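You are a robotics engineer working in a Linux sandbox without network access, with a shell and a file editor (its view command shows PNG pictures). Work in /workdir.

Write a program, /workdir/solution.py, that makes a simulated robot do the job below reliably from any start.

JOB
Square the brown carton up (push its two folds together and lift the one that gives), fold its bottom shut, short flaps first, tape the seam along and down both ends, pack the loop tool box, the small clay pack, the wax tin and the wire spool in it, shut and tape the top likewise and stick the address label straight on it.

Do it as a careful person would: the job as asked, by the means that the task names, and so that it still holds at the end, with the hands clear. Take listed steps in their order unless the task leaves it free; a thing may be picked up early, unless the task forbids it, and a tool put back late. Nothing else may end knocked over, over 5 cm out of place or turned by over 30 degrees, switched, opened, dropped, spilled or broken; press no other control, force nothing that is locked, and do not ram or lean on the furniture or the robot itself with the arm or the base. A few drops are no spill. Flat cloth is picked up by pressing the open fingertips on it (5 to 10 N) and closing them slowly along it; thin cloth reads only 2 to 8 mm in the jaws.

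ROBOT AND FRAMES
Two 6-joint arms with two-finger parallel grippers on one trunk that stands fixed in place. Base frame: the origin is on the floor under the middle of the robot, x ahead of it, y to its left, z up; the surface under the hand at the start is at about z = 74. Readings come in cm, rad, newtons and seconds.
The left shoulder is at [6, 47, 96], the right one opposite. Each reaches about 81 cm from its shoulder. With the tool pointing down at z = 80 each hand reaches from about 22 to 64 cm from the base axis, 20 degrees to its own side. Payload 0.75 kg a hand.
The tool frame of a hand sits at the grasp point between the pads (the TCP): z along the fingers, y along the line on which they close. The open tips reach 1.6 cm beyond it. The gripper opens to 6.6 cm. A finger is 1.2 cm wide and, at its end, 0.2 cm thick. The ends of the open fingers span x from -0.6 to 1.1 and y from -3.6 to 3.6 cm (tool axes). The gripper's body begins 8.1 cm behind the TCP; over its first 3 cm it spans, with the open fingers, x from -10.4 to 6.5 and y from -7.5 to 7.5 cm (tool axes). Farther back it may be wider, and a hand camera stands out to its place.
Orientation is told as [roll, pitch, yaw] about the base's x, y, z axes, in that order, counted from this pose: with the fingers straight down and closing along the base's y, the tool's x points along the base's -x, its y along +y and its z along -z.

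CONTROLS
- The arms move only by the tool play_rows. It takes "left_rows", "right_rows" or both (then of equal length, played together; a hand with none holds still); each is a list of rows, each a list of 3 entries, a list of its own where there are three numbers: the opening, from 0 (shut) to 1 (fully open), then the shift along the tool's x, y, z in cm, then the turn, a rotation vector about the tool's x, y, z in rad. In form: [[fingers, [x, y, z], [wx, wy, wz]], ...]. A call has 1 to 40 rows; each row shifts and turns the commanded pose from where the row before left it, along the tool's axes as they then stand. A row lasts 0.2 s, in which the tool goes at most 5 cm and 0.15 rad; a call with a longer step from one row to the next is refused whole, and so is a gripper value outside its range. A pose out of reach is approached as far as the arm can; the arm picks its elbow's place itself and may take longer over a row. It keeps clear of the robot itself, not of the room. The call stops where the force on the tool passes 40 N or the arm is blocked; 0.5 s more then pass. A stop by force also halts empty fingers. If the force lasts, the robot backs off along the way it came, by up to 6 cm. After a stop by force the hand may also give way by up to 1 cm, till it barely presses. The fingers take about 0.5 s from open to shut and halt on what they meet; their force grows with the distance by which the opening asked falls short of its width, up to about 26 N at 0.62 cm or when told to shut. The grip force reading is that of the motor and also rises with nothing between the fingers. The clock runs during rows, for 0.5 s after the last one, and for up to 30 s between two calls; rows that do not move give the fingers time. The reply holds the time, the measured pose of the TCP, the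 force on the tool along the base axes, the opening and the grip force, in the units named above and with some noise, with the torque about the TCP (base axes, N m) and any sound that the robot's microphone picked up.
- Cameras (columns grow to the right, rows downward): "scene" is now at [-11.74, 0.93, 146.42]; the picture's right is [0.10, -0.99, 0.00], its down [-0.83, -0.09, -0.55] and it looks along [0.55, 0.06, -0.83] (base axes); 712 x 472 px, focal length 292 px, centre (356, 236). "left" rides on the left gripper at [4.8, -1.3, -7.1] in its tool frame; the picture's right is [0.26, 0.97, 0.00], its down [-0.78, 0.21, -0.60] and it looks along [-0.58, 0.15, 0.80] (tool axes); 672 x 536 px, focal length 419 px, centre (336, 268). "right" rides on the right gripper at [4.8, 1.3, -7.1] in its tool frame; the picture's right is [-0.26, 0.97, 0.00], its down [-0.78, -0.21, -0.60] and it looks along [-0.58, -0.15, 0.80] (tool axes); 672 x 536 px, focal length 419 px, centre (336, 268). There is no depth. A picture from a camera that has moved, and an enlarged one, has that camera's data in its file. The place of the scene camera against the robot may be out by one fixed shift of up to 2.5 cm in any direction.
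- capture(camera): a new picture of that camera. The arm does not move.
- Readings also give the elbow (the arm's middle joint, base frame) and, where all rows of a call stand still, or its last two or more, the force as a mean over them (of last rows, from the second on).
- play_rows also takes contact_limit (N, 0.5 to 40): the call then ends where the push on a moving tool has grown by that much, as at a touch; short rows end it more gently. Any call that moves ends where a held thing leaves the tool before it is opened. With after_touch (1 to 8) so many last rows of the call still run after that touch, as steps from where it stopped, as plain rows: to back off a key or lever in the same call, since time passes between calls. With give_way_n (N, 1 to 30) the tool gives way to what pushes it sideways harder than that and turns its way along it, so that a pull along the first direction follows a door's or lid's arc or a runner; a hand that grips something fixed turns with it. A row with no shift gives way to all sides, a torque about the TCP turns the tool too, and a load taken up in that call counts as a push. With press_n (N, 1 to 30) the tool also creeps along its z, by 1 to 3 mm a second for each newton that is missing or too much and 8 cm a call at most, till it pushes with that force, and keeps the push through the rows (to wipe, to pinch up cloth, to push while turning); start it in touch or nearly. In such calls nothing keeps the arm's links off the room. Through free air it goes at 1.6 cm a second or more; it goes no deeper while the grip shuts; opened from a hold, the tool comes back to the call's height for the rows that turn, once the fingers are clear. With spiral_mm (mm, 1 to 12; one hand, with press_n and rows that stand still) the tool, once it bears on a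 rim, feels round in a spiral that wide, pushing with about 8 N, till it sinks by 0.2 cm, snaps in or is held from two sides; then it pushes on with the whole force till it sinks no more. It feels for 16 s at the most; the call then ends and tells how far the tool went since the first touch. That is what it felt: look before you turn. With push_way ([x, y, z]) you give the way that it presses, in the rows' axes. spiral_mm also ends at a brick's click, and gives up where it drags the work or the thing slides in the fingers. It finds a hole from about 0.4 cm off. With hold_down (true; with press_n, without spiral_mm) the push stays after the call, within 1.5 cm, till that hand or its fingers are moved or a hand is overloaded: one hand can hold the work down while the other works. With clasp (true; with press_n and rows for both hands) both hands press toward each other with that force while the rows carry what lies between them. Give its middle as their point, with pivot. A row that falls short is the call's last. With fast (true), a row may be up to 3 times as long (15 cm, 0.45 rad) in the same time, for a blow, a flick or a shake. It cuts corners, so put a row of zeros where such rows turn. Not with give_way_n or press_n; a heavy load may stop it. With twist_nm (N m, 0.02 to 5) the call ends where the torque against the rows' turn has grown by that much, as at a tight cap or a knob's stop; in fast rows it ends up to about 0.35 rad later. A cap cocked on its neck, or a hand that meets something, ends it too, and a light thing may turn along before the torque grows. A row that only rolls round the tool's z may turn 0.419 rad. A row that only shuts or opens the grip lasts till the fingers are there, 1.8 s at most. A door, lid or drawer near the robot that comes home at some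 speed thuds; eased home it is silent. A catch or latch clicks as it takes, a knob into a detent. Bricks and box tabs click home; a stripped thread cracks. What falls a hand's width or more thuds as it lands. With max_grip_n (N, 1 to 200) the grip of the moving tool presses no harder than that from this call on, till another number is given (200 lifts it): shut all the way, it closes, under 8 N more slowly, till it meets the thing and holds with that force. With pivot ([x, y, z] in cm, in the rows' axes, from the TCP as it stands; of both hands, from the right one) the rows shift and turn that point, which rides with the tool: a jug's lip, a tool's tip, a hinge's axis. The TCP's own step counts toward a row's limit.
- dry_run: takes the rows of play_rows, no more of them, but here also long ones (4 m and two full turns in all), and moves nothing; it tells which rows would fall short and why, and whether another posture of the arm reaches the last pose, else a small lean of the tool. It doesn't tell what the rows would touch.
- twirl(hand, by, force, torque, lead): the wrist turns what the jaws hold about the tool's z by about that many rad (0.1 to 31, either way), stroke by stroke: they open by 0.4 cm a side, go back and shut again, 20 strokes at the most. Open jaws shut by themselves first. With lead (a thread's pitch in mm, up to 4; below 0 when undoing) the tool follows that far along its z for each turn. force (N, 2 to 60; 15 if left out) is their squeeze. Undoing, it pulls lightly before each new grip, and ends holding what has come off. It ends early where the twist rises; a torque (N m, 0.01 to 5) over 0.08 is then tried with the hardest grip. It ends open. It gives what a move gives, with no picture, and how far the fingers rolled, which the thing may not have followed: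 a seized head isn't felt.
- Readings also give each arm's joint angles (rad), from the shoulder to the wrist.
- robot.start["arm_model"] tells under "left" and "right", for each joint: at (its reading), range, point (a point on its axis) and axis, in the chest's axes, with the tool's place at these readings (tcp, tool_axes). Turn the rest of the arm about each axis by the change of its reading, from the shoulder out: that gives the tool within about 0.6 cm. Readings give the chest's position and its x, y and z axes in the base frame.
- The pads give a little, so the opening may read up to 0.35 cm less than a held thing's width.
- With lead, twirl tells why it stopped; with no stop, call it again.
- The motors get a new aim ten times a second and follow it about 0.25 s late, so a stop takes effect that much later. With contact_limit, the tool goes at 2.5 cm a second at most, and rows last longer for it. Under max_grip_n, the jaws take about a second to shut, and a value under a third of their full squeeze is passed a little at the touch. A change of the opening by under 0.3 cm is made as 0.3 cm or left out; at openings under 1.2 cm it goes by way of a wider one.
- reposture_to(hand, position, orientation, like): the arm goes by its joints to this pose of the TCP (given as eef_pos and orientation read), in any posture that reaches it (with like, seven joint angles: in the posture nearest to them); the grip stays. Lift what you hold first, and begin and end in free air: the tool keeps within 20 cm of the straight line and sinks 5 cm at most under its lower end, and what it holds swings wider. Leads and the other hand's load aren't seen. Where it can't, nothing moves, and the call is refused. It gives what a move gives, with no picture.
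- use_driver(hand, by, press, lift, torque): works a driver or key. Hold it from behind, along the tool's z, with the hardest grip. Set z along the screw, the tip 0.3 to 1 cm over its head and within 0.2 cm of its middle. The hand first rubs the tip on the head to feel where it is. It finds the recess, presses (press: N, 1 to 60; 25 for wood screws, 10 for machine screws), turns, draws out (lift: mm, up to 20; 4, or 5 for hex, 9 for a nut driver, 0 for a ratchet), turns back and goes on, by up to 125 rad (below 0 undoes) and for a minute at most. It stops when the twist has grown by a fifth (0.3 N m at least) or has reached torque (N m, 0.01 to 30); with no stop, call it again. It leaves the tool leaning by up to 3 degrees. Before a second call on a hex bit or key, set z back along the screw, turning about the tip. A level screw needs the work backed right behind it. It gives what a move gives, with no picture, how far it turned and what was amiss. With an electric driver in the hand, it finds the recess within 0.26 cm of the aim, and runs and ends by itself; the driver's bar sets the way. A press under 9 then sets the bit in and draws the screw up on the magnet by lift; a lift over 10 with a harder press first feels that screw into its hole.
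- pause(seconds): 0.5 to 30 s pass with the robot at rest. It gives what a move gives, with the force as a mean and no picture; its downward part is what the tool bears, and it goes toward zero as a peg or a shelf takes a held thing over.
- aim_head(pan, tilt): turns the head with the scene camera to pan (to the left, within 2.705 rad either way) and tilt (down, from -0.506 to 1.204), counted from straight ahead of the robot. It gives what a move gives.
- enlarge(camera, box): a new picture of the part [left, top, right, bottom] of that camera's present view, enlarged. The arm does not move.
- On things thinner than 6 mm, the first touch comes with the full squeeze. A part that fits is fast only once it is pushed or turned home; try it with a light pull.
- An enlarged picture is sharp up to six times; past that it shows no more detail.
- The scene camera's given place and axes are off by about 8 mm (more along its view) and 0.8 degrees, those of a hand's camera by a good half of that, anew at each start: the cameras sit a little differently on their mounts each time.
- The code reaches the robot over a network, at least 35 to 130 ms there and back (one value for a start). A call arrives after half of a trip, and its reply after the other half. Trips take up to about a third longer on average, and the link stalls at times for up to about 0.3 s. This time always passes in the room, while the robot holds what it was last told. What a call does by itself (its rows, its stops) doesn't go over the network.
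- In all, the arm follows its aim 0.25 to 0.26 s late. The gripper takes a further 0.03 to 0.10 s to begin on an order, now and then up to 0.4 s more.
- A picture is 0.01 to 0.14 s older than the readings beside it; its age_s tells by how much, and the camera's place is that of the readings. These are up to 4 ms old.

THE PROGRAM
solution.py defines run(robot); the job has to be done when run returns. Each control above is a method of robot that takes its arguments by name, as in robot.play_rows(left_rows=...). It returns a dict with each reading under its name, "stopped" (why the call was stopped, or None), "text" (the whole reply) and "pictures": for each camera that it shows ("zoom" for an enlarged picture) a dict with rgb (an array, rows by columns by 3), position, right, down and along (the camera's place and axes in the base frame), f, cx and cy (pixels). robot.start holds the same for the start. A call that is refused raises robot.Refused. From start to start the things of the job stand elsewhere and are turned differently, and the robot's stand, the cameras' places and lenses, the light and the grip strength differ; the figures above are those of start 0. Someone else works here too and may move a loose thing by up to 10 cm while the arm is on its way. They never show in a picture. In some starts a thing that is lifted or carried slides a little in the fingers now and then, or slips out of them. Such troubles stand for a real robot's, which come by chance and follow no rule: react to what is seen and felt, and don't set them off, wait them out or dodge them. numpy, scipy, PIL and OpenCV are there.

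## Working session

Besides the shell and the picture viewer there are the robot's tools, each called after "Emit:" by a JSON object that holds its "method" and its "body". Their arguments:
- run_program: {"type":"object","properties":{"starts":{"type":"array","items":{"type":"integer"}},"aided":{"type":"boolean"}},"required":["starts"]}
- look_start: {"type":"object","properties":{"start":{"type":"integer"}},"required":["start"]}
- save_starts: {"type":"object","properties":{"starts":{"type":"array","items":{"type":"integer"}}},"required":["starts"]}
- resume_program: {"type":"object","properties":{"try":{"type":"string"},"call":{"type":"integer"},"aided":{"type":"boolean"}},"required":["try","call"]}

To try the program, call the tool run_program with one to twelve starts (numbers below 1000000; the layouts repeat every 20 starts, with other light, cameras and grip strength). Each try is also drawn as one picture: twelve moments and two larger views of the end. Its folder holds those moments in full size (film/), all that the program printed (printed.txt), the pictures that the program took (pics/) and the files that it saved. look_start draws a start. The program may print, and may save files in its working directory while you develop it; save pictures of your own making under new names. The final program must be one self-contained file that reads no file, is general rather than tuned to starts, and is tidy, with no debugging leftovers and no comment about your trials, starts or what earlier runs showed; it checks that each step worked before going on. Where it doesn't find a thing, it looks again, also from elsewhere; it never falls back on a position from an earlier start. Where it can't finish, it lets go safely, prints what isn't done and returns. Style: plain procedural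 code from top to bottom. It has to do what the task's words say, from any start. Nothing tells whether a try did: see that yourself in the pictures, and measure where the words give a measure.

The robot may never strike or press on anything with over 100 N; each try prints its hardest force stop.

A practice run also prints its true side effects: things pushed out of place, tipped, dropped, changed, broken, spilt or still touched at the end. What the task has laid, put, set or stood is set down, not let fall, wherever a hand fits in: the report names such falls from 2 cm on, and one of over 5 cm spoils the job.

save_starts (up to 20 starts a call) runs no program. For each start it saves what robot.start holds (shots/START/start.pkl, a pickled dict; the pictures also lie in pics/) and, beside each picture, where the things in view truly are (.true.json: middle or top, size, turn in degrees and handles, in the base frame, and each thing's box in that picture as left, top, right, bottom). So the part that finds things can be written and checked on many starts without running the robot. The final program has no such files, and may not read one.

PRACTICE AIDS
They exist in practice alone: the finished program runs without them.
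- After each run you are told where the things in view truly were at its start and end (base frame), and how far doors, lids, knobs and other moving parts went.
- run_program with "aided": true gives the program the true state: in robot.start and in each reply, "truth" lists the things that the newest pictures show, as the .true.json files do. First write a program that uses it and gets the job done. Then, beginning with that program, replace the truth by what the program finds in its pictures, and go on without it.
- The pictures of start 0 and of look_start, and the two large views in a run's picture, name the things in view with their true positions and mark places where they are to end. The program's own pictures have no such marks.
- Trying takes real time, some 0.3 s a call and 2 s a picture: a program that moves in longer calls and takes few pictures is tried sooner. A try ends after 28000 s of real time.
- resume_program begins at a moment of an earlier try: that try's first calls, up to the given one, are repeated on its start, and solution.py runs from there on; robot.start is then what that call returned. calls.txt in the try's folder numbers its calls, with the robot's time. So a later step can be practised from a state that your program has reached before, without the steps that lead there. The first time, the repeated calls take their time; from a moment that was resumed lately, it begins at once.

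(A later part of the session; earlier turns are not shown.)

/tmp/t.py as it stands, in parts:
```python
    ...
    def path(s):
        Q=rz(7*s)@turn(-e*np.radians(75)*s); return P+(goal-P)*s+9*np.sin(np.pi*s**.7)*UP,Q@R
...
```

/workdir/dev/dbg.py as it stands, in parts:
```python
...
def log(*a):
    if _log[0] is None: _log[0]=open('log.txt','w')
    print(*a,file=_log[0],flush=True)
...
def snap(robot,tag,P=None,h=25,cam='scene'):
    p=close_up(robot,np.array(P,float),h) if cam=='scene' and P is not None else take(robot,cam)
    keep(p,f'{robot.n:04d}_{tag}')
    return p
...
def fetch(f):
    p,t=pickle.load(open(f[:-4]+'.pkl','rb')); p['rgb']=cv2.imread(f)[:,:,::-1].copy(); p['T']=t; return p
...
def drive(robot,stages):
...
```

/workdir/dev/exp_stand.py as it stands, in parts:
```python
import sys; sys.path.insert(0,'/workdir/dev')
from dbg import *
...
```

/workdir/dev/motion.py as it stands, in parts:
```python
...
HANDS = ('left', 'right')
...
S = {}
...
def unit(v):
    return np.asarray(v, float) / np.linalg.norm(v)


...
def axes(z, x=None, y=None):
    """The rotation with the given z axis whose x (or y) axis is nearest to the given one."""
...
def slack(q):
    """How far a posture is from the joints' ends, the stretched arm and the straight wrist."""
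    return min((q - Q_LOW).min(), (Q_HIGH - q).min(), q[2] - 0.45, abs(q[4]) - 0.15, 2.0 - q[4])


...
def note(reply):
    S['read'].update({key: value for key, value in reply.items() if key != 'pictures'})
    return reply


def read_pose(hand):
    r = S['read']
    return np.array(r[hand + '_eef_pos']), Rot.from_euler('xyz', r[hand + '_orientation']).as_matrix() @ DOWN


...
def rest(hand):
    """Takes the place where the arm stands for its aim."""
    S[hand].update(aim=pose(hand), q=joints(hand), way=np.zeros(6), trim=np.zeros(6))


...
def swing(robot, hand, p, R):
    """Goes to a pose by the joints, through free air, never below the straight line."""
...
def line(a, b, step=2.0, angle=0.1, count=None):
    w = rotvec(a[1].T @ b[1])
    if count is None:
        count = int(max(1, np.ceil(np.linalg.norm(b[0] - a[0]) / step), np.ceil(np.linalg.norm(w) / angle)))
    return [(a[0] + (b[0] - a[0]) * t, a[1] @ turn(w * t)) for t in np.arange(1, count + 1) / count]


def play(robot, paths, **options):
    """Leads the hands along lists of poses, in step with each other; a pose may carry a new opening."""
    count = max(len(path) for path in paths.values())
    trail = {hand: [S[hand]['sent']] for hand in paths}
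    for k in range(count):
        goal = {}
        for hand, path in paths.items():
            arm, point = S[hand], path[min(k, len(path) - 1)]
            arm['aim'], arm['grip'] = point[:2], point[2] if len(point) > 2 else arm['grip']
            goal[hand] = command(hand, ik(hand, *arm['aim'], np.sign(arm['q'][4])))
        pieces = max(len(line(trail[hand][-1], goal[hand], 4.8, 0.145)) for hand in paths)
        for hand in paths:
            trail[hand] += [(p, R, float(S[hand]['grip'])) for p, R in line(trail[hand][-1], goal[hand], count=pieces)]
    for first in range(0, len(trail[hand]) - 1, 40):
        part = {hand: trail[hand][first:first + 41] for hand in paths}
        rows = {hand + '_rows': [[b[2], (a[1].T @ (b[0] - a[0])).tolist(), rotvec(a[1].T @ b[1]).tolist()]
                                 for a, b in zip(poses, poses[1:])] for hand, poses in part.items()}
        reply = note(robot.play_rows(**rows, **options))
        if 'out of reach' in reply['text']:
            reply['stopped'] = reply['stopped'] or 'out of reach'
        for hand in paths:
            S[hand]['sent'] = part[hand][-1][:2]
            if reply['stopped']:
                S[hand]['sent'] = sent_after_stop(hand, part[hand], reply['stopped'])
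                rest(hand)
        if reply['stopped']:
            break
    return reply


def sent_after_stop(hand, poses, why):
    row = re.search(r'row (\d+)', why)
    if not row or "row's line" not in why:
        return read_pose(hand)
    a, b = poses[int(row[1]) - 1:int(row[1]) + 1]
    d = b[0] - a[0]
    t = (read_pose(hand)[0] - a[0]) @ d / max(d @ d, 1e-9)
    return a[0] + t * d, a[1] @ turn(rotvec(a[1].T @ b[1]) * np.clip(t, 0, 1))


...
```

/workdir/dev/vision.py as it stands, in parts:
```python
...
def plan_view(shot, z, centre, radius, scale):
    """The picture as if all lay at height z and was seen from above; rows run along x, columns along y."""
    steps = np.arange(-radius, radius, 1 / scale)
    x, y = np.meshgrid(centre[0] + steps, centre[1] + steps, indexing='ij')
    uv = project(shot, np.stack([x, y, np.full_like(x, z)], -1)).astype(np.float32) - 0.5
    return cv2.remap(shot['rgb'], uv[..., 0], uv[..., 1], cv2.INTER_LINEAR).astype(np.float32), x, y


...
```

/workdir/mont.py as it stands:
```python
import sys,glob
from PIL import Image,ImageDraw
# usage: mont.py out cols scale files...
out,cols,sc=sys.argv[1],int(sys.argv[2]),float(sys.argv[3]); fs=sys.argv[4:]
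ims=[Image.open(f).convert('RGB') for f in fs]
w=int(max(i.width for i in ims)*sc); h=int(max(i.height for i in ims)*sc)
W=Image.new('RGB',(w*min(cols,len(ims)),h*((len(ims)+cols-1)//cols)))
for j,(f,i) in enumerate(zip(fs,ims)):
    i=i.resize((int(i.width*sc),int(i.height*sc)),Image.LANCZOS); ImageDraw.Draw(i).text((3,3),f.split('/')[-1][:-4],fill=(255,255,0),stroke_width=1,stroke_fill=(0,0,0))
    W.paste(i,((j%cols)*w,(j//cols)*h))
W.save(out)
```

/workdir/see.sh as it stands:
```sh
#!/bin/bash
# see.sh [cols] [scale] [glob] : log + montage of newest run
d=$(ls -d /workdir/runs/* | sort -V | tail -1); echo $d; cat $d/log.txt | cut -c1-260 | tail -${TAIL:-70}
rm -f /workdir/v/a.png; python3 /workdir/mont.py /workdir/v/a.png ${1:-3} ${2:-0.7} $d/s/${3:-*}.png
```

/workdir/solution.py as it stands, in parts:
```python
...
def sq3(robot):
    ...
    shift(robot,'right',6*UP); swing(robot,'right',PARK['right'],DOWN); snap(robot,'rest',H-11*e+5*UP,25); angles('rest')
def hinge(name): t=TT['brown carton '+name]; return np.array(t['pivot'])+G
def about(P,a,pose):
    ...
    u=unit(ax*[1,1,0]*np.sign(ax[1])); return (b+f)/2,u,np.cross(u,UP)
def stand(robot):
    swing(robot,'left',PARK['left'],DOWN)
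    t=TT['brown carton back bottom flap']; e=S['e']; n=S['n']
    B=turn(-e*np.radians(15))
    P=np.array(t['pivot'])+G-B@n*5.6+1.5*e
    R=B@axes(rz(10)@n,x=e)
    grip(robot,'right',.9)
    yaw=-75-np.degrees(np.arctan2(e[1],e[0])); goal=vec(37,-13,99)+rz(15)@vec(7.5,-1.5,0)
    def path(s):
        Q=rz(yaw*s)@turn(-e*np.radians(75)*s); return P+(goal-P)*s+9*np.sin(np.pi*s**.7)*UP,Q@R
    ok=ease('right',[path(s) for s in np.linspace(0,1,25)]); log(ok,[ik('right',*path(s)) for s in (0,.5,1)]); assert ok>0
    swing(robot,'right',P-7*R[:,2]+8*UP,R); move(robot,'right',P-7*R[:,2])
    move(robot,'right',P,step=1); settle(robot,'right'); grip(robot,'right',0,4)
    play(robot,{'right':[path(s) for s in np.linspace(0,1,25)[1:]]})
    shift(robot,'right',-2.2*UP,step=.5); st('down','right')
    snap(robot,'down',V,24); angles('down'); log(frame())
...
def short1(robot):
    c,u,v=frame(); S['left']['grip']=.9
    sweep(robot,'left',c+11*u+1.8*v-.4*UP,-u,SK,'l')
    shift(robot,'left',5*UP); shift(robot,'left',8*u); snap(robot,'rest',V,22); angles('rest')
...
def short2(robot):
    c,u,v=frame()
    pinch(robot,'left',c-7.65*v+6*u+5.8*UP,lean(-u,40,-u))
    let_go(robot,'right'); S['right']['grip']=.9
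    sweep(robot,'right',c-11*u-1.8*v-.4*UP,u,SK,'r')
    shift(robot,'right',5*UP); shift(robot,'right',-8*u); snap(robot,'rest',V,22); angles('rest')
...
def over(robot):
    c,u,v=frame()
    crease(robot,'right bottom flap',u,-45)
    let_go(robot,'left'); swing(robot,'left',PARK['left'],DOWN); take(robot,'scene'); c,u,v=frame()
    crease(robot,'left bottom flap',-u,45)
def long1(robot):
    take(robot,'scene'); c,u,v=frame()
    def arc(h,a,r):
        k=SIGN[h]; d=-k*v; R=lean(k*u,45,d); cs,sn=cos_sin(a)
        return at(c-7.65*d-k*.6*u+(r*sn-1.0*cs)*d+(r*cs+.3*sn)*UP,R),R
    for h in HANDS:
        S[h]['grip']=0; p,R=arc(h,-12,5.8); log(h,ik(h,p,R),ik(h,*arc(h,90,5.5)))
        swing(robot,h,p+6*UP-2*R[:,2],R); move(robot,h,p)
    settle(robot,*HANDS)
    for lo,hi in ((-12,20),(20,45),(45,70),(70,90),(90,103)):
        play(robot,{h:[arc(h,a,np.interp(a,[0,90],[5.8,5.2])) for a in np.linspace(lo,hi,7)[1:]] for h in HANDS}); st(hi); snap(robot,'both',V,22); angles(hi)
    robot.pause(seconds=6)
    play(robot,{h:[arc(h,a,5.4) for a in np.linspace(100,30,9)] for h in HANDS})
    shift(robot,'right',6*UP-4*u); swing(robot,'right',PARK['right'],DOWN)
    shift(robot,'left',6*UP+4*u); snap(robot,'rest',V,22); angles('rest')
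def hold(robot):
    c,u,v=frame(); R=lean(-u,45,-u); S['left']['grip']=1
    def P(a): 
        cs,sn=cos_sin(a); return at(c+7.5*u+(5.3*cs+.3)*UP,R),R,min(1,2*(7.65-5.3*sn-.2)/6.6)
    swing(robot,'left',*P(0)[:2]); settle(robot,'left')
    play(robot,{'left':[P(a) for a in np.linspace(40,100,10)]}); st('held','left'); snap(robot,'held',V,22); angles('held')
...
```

Emit:
{"method": "resume_program", "body": {"try": "041_start6", "call": 221, "aided": true}}

```text
start 6: the program ran to its end; ended at 365 s after 26 calls; force stops 0; side effects: none; picture: runs/044_start6/film.png
truly, at the start (base frame, cm): brown carton middle [43.0, -10.7, 74.2], turned -80.0 degrees; loop tool box middle [42.2, 18.3, 75.2], turned 100.0 degrees; brown carton inside top [38.9, -11.4, 81.8], turned -80.0 degrees; small clay pack middle [31.9, 14.1, 75.6], turned -54.0 degrees; wax tin middle [39.5, 36.2, 75.3], turned -137.0 degrees; wire spool middle [30.4, 30.6, 75.7], turned 36.0 degrees; address label middle [55.0, 20.1, 81.5], turned -83.0 degrees; brown carton left bottom flap middle [34.3, -8.7, 74.8], turned to 0.0 degrees (shut 90.0, open 0.0); lid middle [41.0, 47.5, 84.6], turned -90.0 degrees; brown carton front bottom flap middle [34.5, -12.2, 74.2], turned to 0.0 degrees (shut 90.0, open 0.0); brown carton left wall middle [42.4, -7.2, 74.8], turned to 2.0 degrees (shut 90.0, open 0.0); brown carton left top flap middle [50.5, -5.8, 74.8], turned to 0.0 degrees (shut 90.0, open 0.0); brown carton front top flap middle [51.5, -9.2, 74.2], turned to 0.0 degrees (shut 90.0, open 0.0); shellac tub middle [41.0, 47.5, 79.4], turned -90.0 degrees; brown carton back bottom flap middle [37.1, -27.0, 75.1], turned to 0.0 degrees (shut 90.0, open 0.0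); brown carton back wall middle [45.6, -25.5, 75.1], turned to 178.0 degrees (shut 90.0, open 0.0)
truly, at the end (base frame, cm): brown carton middle [21.9, -11.2, 86.4], turned -96.0 degrees; loop tool box middle [42.2, 18.4, 75.2], turned 100.0 degrees; brown carton inside top [29.5, -12.0, 90.6], turned -96.0 degrees; small clay pack middle [32.0, 16.1, 75.6], turned -51.0 degrees; wax tin middle [39.5, 36.2, 75.3], turned -137.0 degrees; wire spool middle [30.4, 30.6, 75.7], turned 36.0 degrees; address label middle [55.0, 20.1, 81.5], turned -83.0 degrees; brown carton left bottom flap middle [30.1, -5.0, 91.2], turned to 83.9 degrees (shut 90.0, open 0.0); brown carton left wall middle [30.7, -1.2, 86.4], turned to 87.4 degrees (shut 90.0, open 0.0); brown carton back bottom flap middle [36.8, -13.5, 95.0], turned to 4.9 degrees (shut 90.0, open 0.0); brown carton back wall middle [37.1, -13.5, 86.4], turned to 92.6 degrees (shut 90.0, open 0.0); brown carton front bottom flap middle [21.9, -11.2, 95.0], turned to 0.0 degrees (shut 90.0, open 0.0); brown carton left top flap middle [30.7, -1.2, 78.2], turned to 0.3 degrees (shut 90.0, open 0.0); brown carton right bottom flap middle [28.8, -19.7, 90.7], turned to 91.7 degrees (shut 90.0, open 0.0); brown carton back top flap middle [37.1, -13.5, 77.8], turned to -0.4 degrees (shut 90.0, open 0.0); brown carton front top flap middle [22.0, -11.2, 77.8], turned to 1.1 degrees (shut 90.0, open 0.0)
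truly, parts that move: brown carton left bottom flap turns from 90 (shut) to 0 (open) degrees: 0 at the start, 0 to 84.2 on the way, 83.9 at the end; brown carton front bottom flap turns from 90 (shut) to 0 (open) degrees: 0 at the start, 0 to 0 on the way, 0 at the end; brown carton left wall turns from 90 (shut) to 0 (open) degrees: 2 at the start, 2 to 87.4 on the way, 87.4 at the end; brown carton left top flap turns from 90 (shut) to 0 (open) degrees: 0 at the start, 0 to 0.3 on the way, 0.3 at the end; brown carton front top flap turns from 90 (shut) to 0 (open) degrees: 0 at the start, 0 to 5 on the way, 1.1 at the end; brown carton back bottom flap turns from 90 (shut) to 0 (open) degrees: 0 at the start, -0.5 to 14 on the way, 4.9 at the end; brown carton back wall turns from 90 (shut) to 0 (open) degrees: 178 at the start, 92.6 to 178 on the way, 92.6 at the end; brown carton right bottom flap turns from 90 (shut) to 0 (open) degrees: 91.9 at the start, 91.7 to 91.9 on the way, 91.7 at the end
```

```bash
cd /workdir; ./see.sh 4 0.6
```

```text
/workdir/runs/044_start6
left [ 1.2   0.49  1.35  0.25  0.55 -1.92] [ 1.04  0.61  1.31  0.49  0.51 -2.25]
  [223] TEXT ['left hand out of reach, approached as far as the arm can: row 24 (row 24: the arm would meet the other arm; short by 3.6 cm and 0.105 rad)']
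  [224] TEXT ['left hand out of reach, approached as far as the arm can: row 1 (row 1: the arm would meet the other arm; short by 1.8 cm and 0.0 rad)']
right [0.47 0.5  1.32 0.82 1.2  0.01] [ 0.52  0.34  1.77  0.94  0.98 -0.21]
  [225] STOP stopped in row 13 (right hand): the arm was blocked (hand on the other arm); the commanded pose is now the measured one
20 l tip [ 32.9 -12.1  98.8] e [2.9 0.1 2.2] er [-3.  0.  5.] F [-4.  6.  0.] w 0.0 q [ 1.1  0.5  1.3  0.3  0.6 -1.9]
20 r tip [ 43.2 -10.9  96.4] e [-0.   0.  -0.2] er [-0.  1. -0.] F [8. 3. 1.] w 0.0 q [ 0.5  0.4  1.5  0.8  1.1 -0. ]
20 bb=2 fb=0 lb=84 rb=92 bt=0 ft=1 bw=93 lw=87 rw=87 ([33.0, -11.5, 90.6], -83.0)
45 l tip [ 35.  -11.7  97.6] e [2.8 0.1 2.3] er [-3.  1.  5.] F [-3.  4.  0.] w 0.0 q [ 1.1  0.5  1.2  0.4  0.6 -2. ]
45 r tip [ 41.2 -11.2  96.5] e [0.1 0.1 1.2] er [ 1. -0. -1.] F [ 9.  4. 10.] w 0.0 q [ 0.5  0.3  1.6  0.9  1.1 -0.1]
45 bb=14 fb=0 lb=84 rb=92 bt=-3 ft=5 bw=93 lw=87 rw=87 ([32.4, -11.6, 90.6], -84.0)
70 l tip [ 36.5 -11.3  95.7] e [2.8 0.2 2.3] er [-3.  1.  5.] F [-0. -1.  3.] w 0.0 q [ 1.   0.6  1.3  0.4  0.5 -2.1]
70 r tip [ 39.6 -11.8  94.4] e [-0.1 -0.2  1. ] er [ 1. -1. -0.] F [ 2. -0.  2.] w 0.0 q [ 0.5  0.3  1.7  0.9  1.  -0.2]
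70 bb=5 fb=0 lb=84 rb=92 bt=-0 lt=0 bw=93 lw=87 rw=87 ([29.5, -11.2, 90.7], -98.0)
90 l tip [ 36.7 -11.3  94.4] e [2.5 0.1 2.9] er [-3. -1.  4.] F [-2. -2. 10.] w 0.0 q [ 1.   0.6  1.3  0.5  0.5 -2.2]
90 r tip [ 39.3 -11.8  91.8] e [ 0.1 -0.2  0.3] er [ 0.  0. -1.] F [ 6. -1.  6.] w 0.0 q [ 0.5  0.3  1.8  0.9  1.  -0.2]
90 bb=6 fb=0 lb=84 rb=92 bt=-0 rt=0 bw=93 lw=87 rw=87 ([29.8, -10.9, 90.6], -100.0)
103 l tip [ 36.9 -11.5  94.3] e [ 2.6 -0.1  3.9] er [-4. -2.  4.] F [-6.  6. 13.] w 0.0 q [ 1.   0.6  1.3  0.5  0.5 -2.2]
103 r tip [ 39.6 -11.8  91.5] e [ 0.5 -0.1  1.2] er [ 1.  0. -3.] F [ 7. -2. 13.] w 0.0 q [ 0.5  0.3  1.8  1.   1.  -0.2]
103 bb=6 fb=0 lb=84 rb=92 bt=0 rt=0 bw=93 lw=87 rw=87 ([29.9, -11.0, 90.7], -100.0)
rest bb=5 fb=0 lb=84 rb=92 bt=-0 lt=0 bw=93 lw=87 rw=87 ([29.5, -12.0, 90.6], -96.0)
== done long1 call 244 t 355.0
held l tip [33.8 -4.5 92.3] e [2.4 0.2 1.7] er [-3.  1.  5.] F [ 1. -0.  2.] w 4.47 q [0.9 0.5 1.6 1.  0.6 1.8]
held bb=5 fb=0 lb=84 rb=92 bt=-0 ft=1 lt=0 bw=93 lw=87 ([29.5, -12.0, 90.6], -96.0)
== done hold call 247 t 365.2
```

View /workdir/v/a.png

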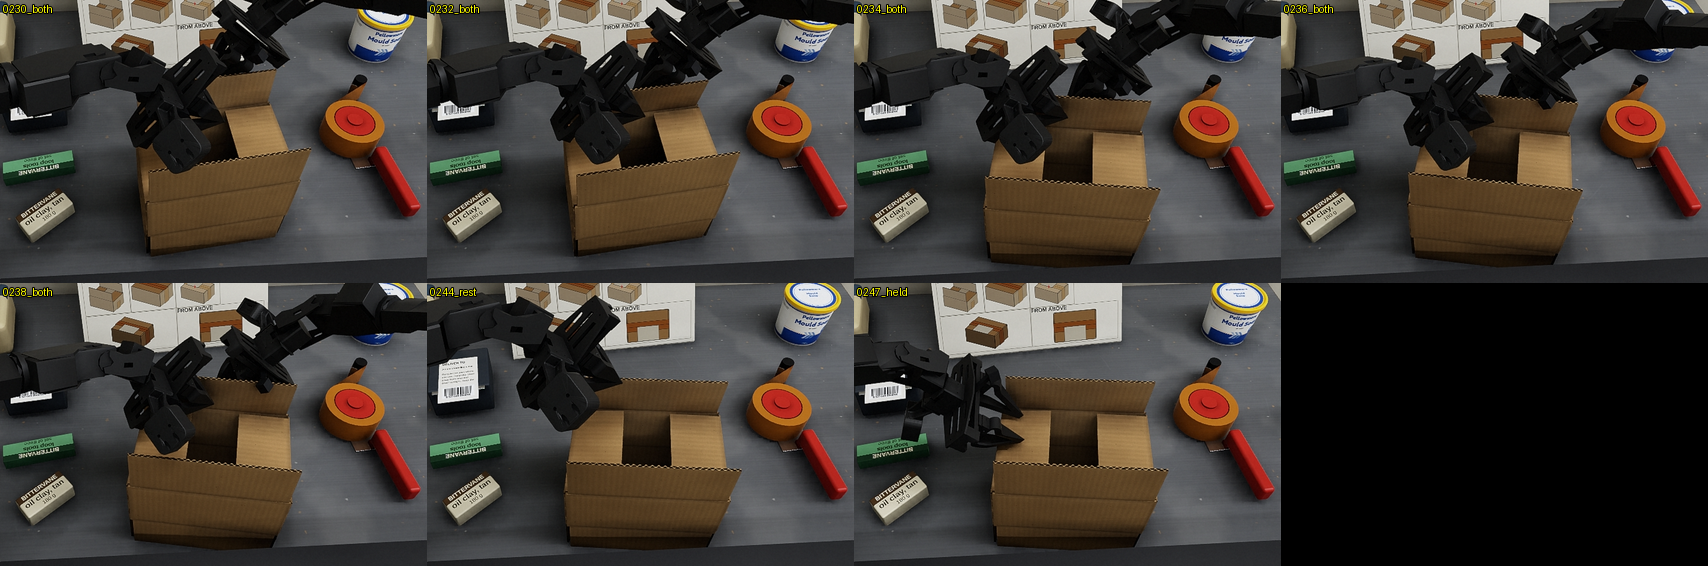

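```bash
cd /workdir; python3 - <<'E'
s=open('solution.py').read()
s=s.replace("""    for h in HANDS:
        S[h]['grip']=0; p,R=arc""","""    for h in HANDS[::-1]:
        S[h]['grip']=0; p,R=arc""")
open('solution.py','w').write(s)
s=open('dev/motion.py').read()
s=s.replace("""        if 'out of reach' in reply['text']:
            reply['stopped'] = reply['stopped'] or 'out of reach'
        for hand in paths:
            S[hand]['sent'] = part[hand][-1][:2]
            if reply['stopped']:
                S[hand]['sent'] = sent_after_stop(hand, part[hand], reply['stopped'])
                rest(hand)
""","""        short = not reply['stopped'] and 'out of reach' in reply['text']
        for hand in paths:
            S[hand]['sent'] = part[hand][-1][:2]
            if short:
                anchor(robot, hand)
            elif reply['stopped']:
                S[hand]['sent'] = sent_after_stop(hand, part[hand], reply['stopped'])
                rest(hand)
        if short:
            reply['stopped'] = 'out of reach'
""")
s=s.replace('''def sent_after_stop(''','''def anchor(robot, hand):
    """Makes the commanded pose known again by sending the arm to where it stands."""
    r, S[hand]['sent'] = S['read'], read_pose(hand)
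    try:
        note(robot.reposture_to(hand=hand, position=list(r[hand + '_eef_pos']), orientation=list(r[hand + '_orientation']),
                                like=list(r[hand + '_joint angles'])))
    except robot.Refused:
        pass
    rest(hand)


def sent_after_stop(''')
open('dev/motion.py','w').write(s)
E
```

```text
(no output)
```

Emit:
{"method": "resume_program", "body": {"try": "041_start6", "call": 221, "aided": true}}

```text
start 6: the program ran to its end; ended at 368 s after 26 calls; force stops 0; side effects: kit carton back bottom is still touched; kit carton front bottom is still touched; picture: runs/045_start6/film.png
truly, at the start (base frame, cm): brown carton middle [43.0, -10.7, 74.2], turned -80.0 degrees; loop tool box middle [42.2, 18.3, 75.2], turned 100.0 degrees; brown carton inside top [38.9, -11.4, 81.8], turned -80.0 degrees; small clay pack middle [31.9, 14.1, 75.6], turned -54.0 degrees; wax tin middle [39.5, 36.2, 75.3], turned -137.0 degrees; wire spool middle [30.4, 30.6, 75.7], turned 36.0 degrees; address label middle [55.0, 20.1, 81.5], turned -83.0 degrees; brown carton left bottom flap middle [34.3, -8.7, 74.8], turned to 0.0 degrees (shut 90.0, open 0.0); lid middle [41.0, 47.5, 84.6], turned -90.0 degrees; brown carton front bottom flap middle [34.5, -12.2, 74.2], turned to 0.0 degrees (shut 90.0, open 0.0); brown carton left wall middle [42.4, -7.2, 74.8], turned to 2.0 degrees (shut 90.0, open 0.0); brown carton left top flap middle [50.5, -5.8, 74.8], turned to 0.0 degrees (shut 90.0, open 0.0); brown carton front top flap middle [51.5, -9.2, 74.2], turned to 0.0 degrees (shut 90.0, open 0.0); shellac tub middle [41.0, 47.5, 79.4], turned -90.0 degrees; brown carton back bottom flap middle [37.1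, -27.0, 75.1], turned to 0.0 degrees (shut 90.0, open 0.0); brown carton back wall middle [45.6, -25.5, 75.1], turned to 178.0 degrees (shut 90.0, open 0.0)
truly, at the end (base frame, cm): brown carton middle [27.8, -12.5, 86.4], turned -87.0 degrees; loop tool box middle [42.2, 18.4, 75.2], turned 100.0 degrees; brown carton inside top [35.5, -12.1, 90.6], turned -87.0 degrees; small clay pack middle [32.0, 16.1, 75.6], turned -51.0 degrees; wax tin middle [39.5, 36.2, 75.3], turned -137.0 degrees; wire spool middle [30.4, 30.6, 75.7], turned 36.0 degrees; address label middle [55.0, 20.1, 81.5], turned -83.0 degrees; brown carton left bottom flap middle [35.1, -4.8, 90.9], turned to 89.5 degrees (shut 90.0, open 0.0); brown carton left wall middle [34.9, -1.0, 86.4], turned to 89.5 degrees (shut 90.0, open 0.0); brown carton back bottom flap middle [39.3, -12.0, 91.4], turned to 86.5 degrees (shut 90.0, open 0.0); brown carton front bottom flap middle [31.6, -12.3, 91.4], turned to 87.4 degrees (shut 90.0, open 0.0); brown carton back wall middle [43.2, -11.8, 86.4], turned to 90.5 degrees (shut 90.0, open 0.0); brown carton left top flap middle [34.9, -1.0, 78.2], turned to 0.3 degrees (shut 90.0, open 0.0); brown carton right bottom flap middle [35.9, -19.5, 90.7], turned to 91.7 degrees (shut 90.0, open 0.0); brown carton front top flap middle [27.9, -12.4, 77.8], turned to 1.1 degrees (shut 90.0, open 0.0); brown carton right wall middle [36.0, -23.3, 86.4], turned to 89.5 degrees (shut 90.0, open 0.0)
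truly, parts that move: brown carton left bottom flap turns from 90 (shut) to 0 (open) degrees: 0 at the start, 0 to 91.6 on the way, 89.5 at the end; brown carton front bottom flap turns from 90 (shut) to 0 (open) degrees: 0 at the start, 0 to 90.4 on the way, 87.4 at the end; brown carton left wall turns from 90 (shut) to 0 (open) degrees: 2 at the start, 2 to 91.6 on the way, 89.5 at the end; brown carton left top flap turns from 90 (shut) to 0 (open) degrees: 0 at the start, 0 to 0.3 on the way, 0.3 at the end; brown carton front top flap turns from 90 (shut) to 0 (open) degrees: 0 at the start, 0 to 1.5 on the way, 1.1 at the end; brown carton back bottom flap turns from 90 (shut) to 0 (open) degrees: 0 at the start, -0.5 to 90.4 on the way, 86.5 at the end; brown carton back wall turns from 90 (shut) to 0 (open) degrees: 178 at the start, 88.4 to 178 on the way, 90.5 at the end; brown carton right bottom flap turns from 90 (shut) to 0 (open) degrees: 91.9 at the start, 91.7 to 91.9 on the way, 91.7 at the end
```

```bash
cd /workdir; ./see.sh 4 0.6
```

```text
/workdir/runs/045_start6
right [0.47 0.5  1.32 0.82 1.2  0.01] [ 0.52  0.34  1.77  0.94  0.98 -0.21]
left [ 1.2   0.49  1.35  0.25  0.55 -1.92] [ 1.04  0.61  1.31  0.49  0.51 -2.25]
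20 l tip [ 28.7 -12.7  96.8] e [-1.2 -0.4  0.1] er [-0.  0. -1.] F [-8.  7.  2.] w 0.0 q [ 1.2  0.5  1.3  0.3  0.6 -2. ]
20 r tip [ 44.  -11.3  96.7] e [ 0.7 -0.4  0.1] er [ 0. -0. -1.] F [14.  4.  1.] w 0.0 q [ 0.5  0.4  1.5  0.8  1.1 -0. ]
20 bb=11 fb=10 lb=84 rb=92 bt=1 ft=1 bw=88 lw=92 rw=92 ([35.4, -12.4, 90.6], -88.0)
45 l tip [ 30.6 -12.7  95.9] e [-1.5 -0.9  0.6] er [-1.  0. -2.] F [-7.  0.  4.] w 0.0 q [ 1.1  0.5  1.3  0.4  0.6 -2.1]
45 r tip [ 42.1 -11.7  95.9] e [ 1.  -0.4  0.6] er [ 0. -1. -1.] F [14.  2.  2.] w 0.0 q [ 0.5  0.3  1.6  0.9  1.1 -0.1]
45 bb=31 fb=34 lb=85 rb=92 bt=1 ft=1 bw=90 lw=90 rw=90 ([35.3, -12.3, 90.6], -87.0)
70 l tip [ 33.  -12.2  94.3] e [-0.6 -0.6  1. ] er [-1. -0. -1.] F [-3. -2.  7.] w 0.0 q [ 1.1  0.6  1.3  0.5  0.5 -2.2]
70 r tip [ 40.5 -11.7  94.3] e [ 0.8 -0.2  1. ] er [ 1. -1. -1.] F [10.  2.  5.] w 0.0 q [ 0.5  0.3  1.7  0.9  1.  -0.2]
70 bb=57 fb=62 lb=88 rb=92 bt=1 ft=1 bw=90 lw=90 rw=90 ([35.3, -12.2, 90.6], -87.0)
90 l tip [ 33.9 -11.7  92.4] e [-0.2 -0.3  0.9] er [-1. -0. -0.] F [-1. -2.  6.] w 0.0 q [ 1.1  0.6  1.3  0.5  0.5 -2.3]
90 r tip [ 39.6 -11.7  92.4] e [ 0.5 -0.   0.9] er [ 1. -1. -0.] F [ 2. -2.  8.] w 0.0 q [ 0.5  0.3  1.8  0.9  1.  -0.2]
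90 bb=81 fb=83 lb=89 rb=92 bt=0 ft=1 bw=90 lw=90 rw=90 ([35.2, -12.2, 90.6], -87.0)
103 l tip [ 34.3 -11.8  91.5] e [ 0.1 -0.4  1.1] er [-1. -1.  0.] F [-0.  1.  9.] w 0.0 q [ 1.1  0.6  1.3  0.5  0.5 -2.3]
103 r tip [ 39.5 -11.5  91.5] e [0.5 0.2 1.2] er [ 1. -1. -0.] F [ 1. -4. 11.] w 0.0 q [ 0.5  0.4  1.8  1.   1.  -0.2]
103 bb=90 fb=90 lb=90 rb=92 bt=1 ft=1 bw=90 lw=90 rw=90 ([35.3, -12.2, 90.6], -87.0)
rest bb=53 fb=53 lb=88 rb=92 ft=2 lt=0 bw=91 lw=89 rw=89 ([35.2, -12.2, 90.6], -87.0)
== done long1 call 243 t 356.0
held l tip [36.2 -4.7 92.2] e [ 0.4 -0.2  1.5] er [-2. -1.  0.] F [-0. -1. 10.] w 4.44 q [0.9 0.5 1.5 0.9 0.6 1.9]
held bb=86 fb=87 lb=90 rb=92 bt=0 ft=1 lt=0 bw=90 lw=90 ([35.5, -12.1, 90.6], -87.0)
== done hold call 247 t 367.4
```

View /workdir/v/a.png

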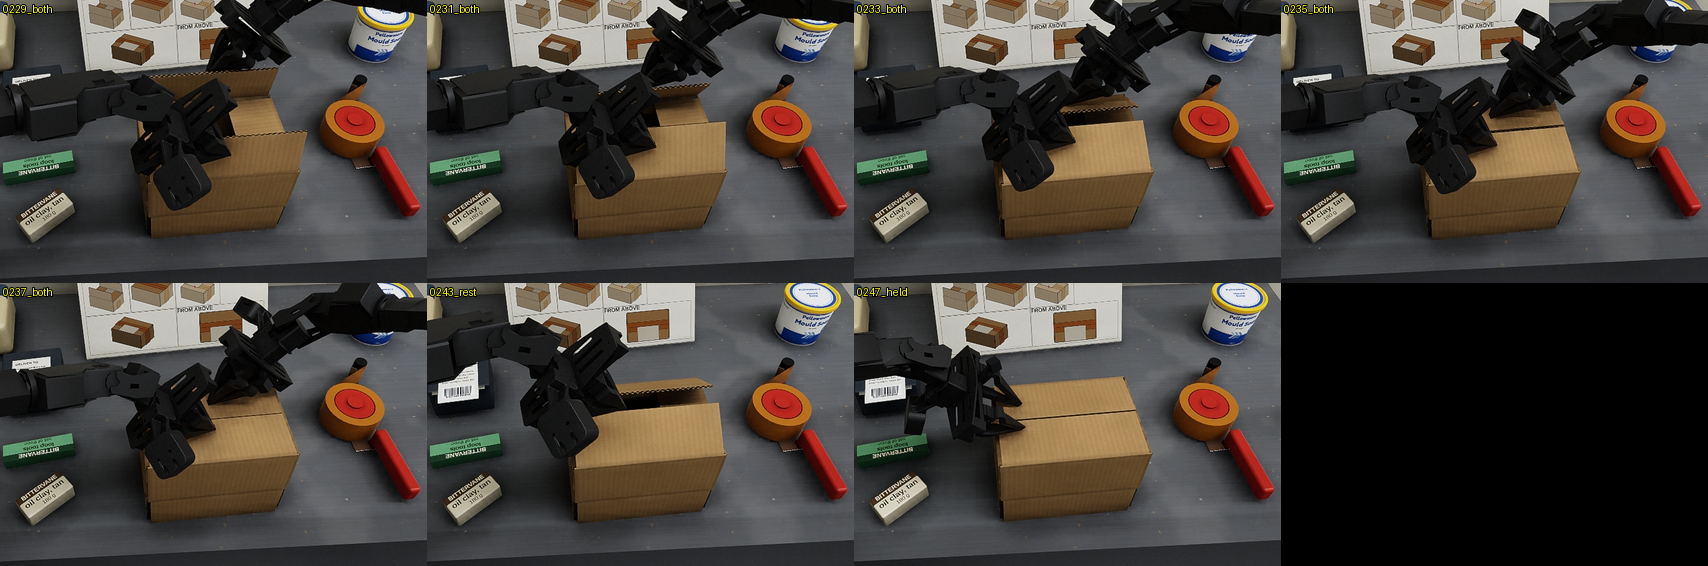

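```bash
cd /workdir; cp solution.py dev/exp_close.py; python3 - <<'E'
s=open('solution.py').read()
head=s[:s.index('def sq3')]
rest_=s[s.index('def hinge'):s.index('def stand')]
s=head+"def sq3(robot): pass\ndef stand(robot): pass\ndef short1(robot): pass\ndef short2(robot): pass\ndef over(robot): pass\ndef long1(robot): pass\ndef hold(robot): pass\n"+rest_+'''def view(robot,hand,target,sight,dist,right,tag):
    sight=unit(sight); R=axes(sight,x=right)@FACING[hand].T; p=vec(*target)-sight*dist-R@LENS[hand]
    log(tag,p,ik(hand,p,R),slack(ik(hand,p,R)))
    if slack(ik(hand,p,R))<0: return
    swing(robot,hand,p,R); robot.pause(seconds=.5); snap(robot,tag,cam=hand)
def look(robot):
    S['right']['grip']=1
    snap(robot,'gun',[47,-42,76],14)
    view(robot,'right',(49,-42,77),(0,0,-1),32,(0,1,0),'top')
    view(robot,'right',(55,-41,77),(0,0,-1),20,(0,1,0),'nose')
    view(robot,'right',(53,-42,77),(0,1,-1),24,(1,0,0),'side')
    view(robot,'right',(46,-42,77),(0.2,-.7,-1),26,(-1,0,0),'side2')
    log(TT.keys())
def run(robot): drive(robot,[calib,drag,sq1,sq2,sq3,stand,short1,short2,over,long1,hold,look])
'''
open('solution.py','w').write(s)
E
echo "045_start6 hold" > resume.txt
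```

```text
(no output)
```

Emit:
{"method": "resume_program", "body": {"try": "045_start6", "call": 247, "aided": true}}

```text
start 6: the program ran to its end; ended at 385 s after 7 calls; force stops 0; side effects: kit carton back bottom is still touched; kit carton front bottom is still touched; kit carton back is still touched; picture: runs/046_start6/film.png
truly, at the start (base frame, cm): brown carton middle [43.0, -10.7, 74.2], turned -80.0 degrees; loop tool box middle [42.2, 18.3, 75.2], turned 100.0 degrees; brown carton inside top [38.9, -11.4, 81.8], turned -80.0 degrees; small clay pack middle [31.9, 14.1, 75.6], turned -54.0 degrees; wax tin middle [39.5, 36.2, 75.3], turned -137.0 degrees; wire spool middle [30.4, 30.6, 75.7], turned 36.0 degrees; address label middle [55.0, 20.1, 81.5], turned -83.0 degrees; brown carton left bottom flap middle [34.3, -8.7, 74.8], turned to 0.0 degrees (shut 90.0, open 0.0); lid middle [41.0, 47.5, 84.6], turned -90.0 degrees; brown carton front bottom flap middle [34.5, -12.2, 74.2], turned to 0.0 degrees (shut 90.0, open 0.0); brown carton left wall middle [42.4, -7.2, 74.8], turned to 2.0 degrees (shut 90.0, open 0.0); brown carton left top flap middle [50.5, -5.8, 74.8], turned to 0.0 degrees (shut 90.0, open 0.0); brown carton front top flap middle [51.5, -9.2, 74.2], turned to 0.0 degrees (shut 90.0, open 0.0); shellac tub middle [41.0, 47.5, 79.4], turned -90.0 degrees; brown carton back bottom flap middle [37.1, -27.0, 75.1], turned to 0.0 degrees (shut 90.0, open 0.0); brown carton back wall middle [45.6, -25.5, 75.1], turned to 178.0 degrees (shut 90.0, open 0.0)
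truly, at the end (base frame, cm): brown carton middle [24.2, -7.7, 86.4], turned -106.0 degrees; loop tool box middle [42.2, 18.4, 75.2], turned 100.0 degrees; brown carton inside top [31.6, -9.9, 90.6], turned -106.0 degrees; small clay pack middle [32.0, 16.1, 75.6], turned -51.0 degrees; wax tin middle [39.5, 36.2, 75.3], turned -137.0 degrees; wire spool middle [30.4, 30.6, 75.7], turned 36.0 degrees; address label middle [55.0, 20.1, 81.5], turned -83.0 degrees; brown carton left bottom flap middle [33.8, -2.5, 90.8], turned to 89.7 degrees (shut 90.0, open 0.0); brown carton back bottom flap middle [35.5, -10.3, 91.2], turned to 89.4 degrees (shut 90.0, open 0.0); brown carton front bottom flap middle [27.9, -8.8, 91.2], turned to 90.0 degrees (shut 90.0, open 0.0); brown carton back wall middle [39.1, -11.3, 86.4], turned to 87.6 degrees (shut 90.0, open 0.0); brown carton right bottom flap middle [29.5, -16.6, 90.7], turned to 91.7 degrees (shut 90.0, open 0.0); red tape gun middle [43.4, -43.3, 76.9], turned 5.0 degrees; brown carton right wall middle [28.6, -20.3, 86.4], turned to 92.4 degrees (shut 90.0, open 0.0); brown carton front top flap middle [24.3, -7.8, 77.8], turned to 1.1 degrees (shut 90.0, open 0.0); lid middle [41.0, -67.0, 84.6], turned -90.0 degrees
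truly, parts that move: brown carton left bottom flap turns from 90 (shut) to 0 (open) degrees: 0 at the start, 0 to 91.6 on the way, 89.7 at the end; brown carton front bottom flap turns from 90 (shut) to 0 (open) degrees: 0 at the start, 0 to 90.4 on the way, 90 at the end; brown carton left wall turns from 90 (shut) to 0 (open) degrees: 2 at the start, 2 to 92.4 on the way, 92.4 at the end; brown carton left top flap turns from 90 (shut) to 0 (open) degrees: 0 at the start, 0 to 0.3 on the way, 0.3 at the end; brown carton front top flap turns from 90 (shut) to 0 (open) degrees: 0 at the start, 0 to 1.5 on the way, 1.1 at the end; brown carton back bottom flap turns from 90 (shut) to 0 (open) degrees: 0 at the start, -0.5 to 90.4 on the way, 89.4 at the end; brown carton back wall turns from 90 (shut) to 0 (open) degrees: 178 at the start, 87.6 to 178 on the way, 87.6 at the end; brown carton right bottom flap turns from 90 (shut) to 0 (open) degrees: 91.9 at the start, 91.7 to 91.9 on the way, 91.7 at the end
```

```bash
cd /workdir; ./see.sh 3 0.9
```

```text
/workdir/runs/046_start6
top [ 48.72 -42.06 100.34] [ 0.09  0.76  0.72  0.07  2.3  -0.14] -0.3028383337272702
nose [ 54.72 -41.06  88.34] [ 0.1   1.24  0.2   0.08  2.35 -0.13] -0.34563782693723777
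side [ 52.94 -52.65  88.04] [-0.5   0.99  1.16  1.16  1.89  0.63] 0.1055948824930113
side2 [ 43.25 -32.41  91.18] [ 0.77  0.7   1.5  -0.93  1.85 -0.86] 0.1548180623292481
dict_keys(['brown carton', 'loop tool box', 'brown carton inside', 'small clay pack', 'wax tin', 'wire spool', 'address label', 'brown carton left bottom flap', 'lid', 'brown carton front bottom flap', 'brown carton left wall', 'brown carton left top flap', 'b
== done look call 254 t 383.3
```

View /workdir/v/a.png

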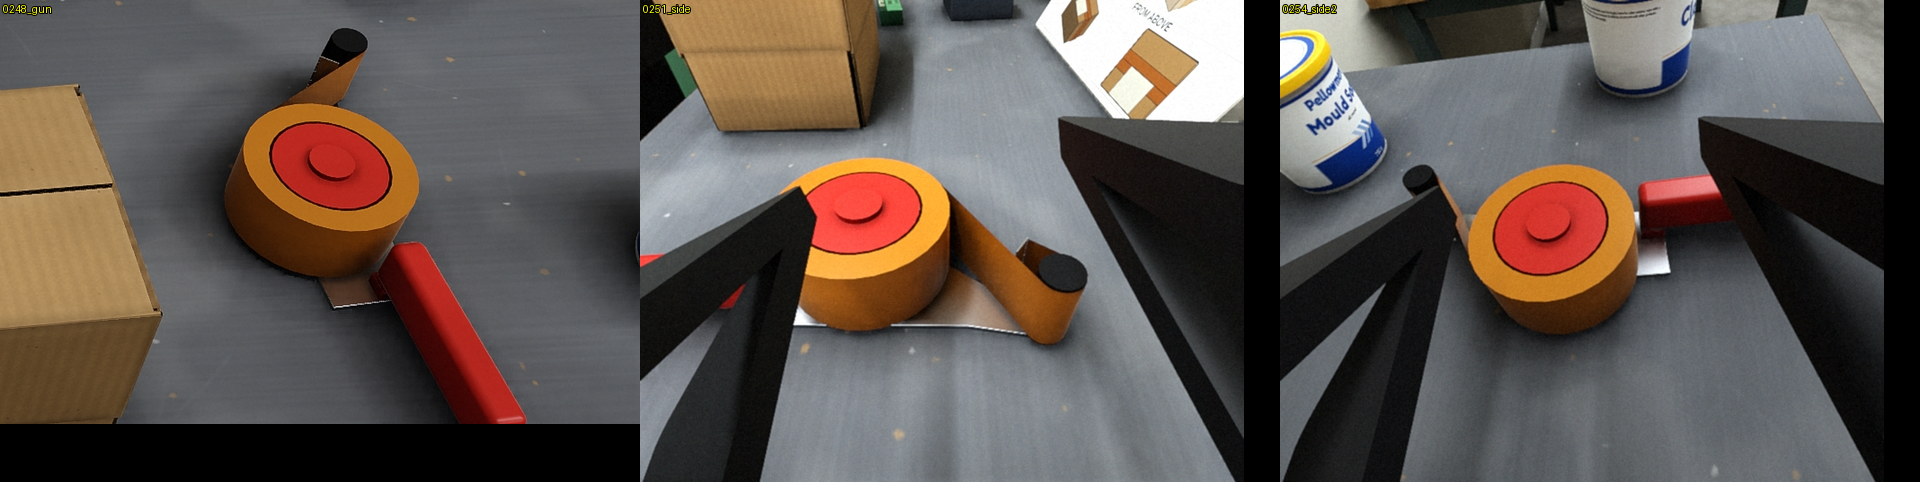

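```bash
cd /workdir; cat > dev/t1.py <<'E'
import sys; sys.path.insert(0,'/workdir/dev')
from dbg import *
import glob
fs=sorted(glob.glob('runs/046_start6/s/*.png')); P=[fetch(f) for f in fs]
def tri(obs):
    A=np.zeros((3,3)); b=np.zeros(3); L=[]
    for k,(u,v) in obs:
        p=P[k]; o,R=p['pose']; d=unit(R@vec((u/.9-p['cx'])/p['f'],(v/.9-p['cy'])/p['f'],1)); M=np.eye(3)-np.outer(d,d); A+=M; b+=M@o; L.append((M,o))
    x=np.linalg.solve(A,b); return x,[np.linalg.norm(M@(x-o)).round(2) for M,o in L]
print('roller',tri([(0,(348,40)),(1,(1063-640,273)),(2,(1419-1280,178))]))
print('hub',tri([(0,(332,159)),(1,(858-640,205)),(2,(1548-1280,222))]))
ims=[]
for z,k in ((79.3,0),(78.4,0),(79.3,1),(74.2,1)):
    v,x,y=plan_view(P[k],z,(46,-42),16,25); v=np.ascontiguousarray(v[::-1,::-1]).astype(np.uint8)
    for g in range(30,63,2):
        r=int((62-g)*25); cv2.line(v,(0,r),(800,r),(0,255,255),1); cv2.putText(v,str(g),(0,r),0,.4,(255,255,255))
    for g in range(-58,-25,2):
        r=int((-26-g)*25); cv2.line(v,(r,0),(r,800),(0,255,255),1); cv2.putText(v,str(g),(r,12),0,.4,(255,255,255))
    ims.append(v[:,100:700])
cv2.imwrite('v/a.png',np.hstack(ims[:3])[:,:,::-1])
E
python3 dev/t1.py
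```

```text
roller (array([ 59.04, -46.75,  79.52]), [np.float64(0.39), np.float64(0.06), np.float64(0.42)])
hub (array([ 48.17, -41.86,  79.79]), [np.float64(0.3), np.float64(0.12), np.float64(0.32)])
```

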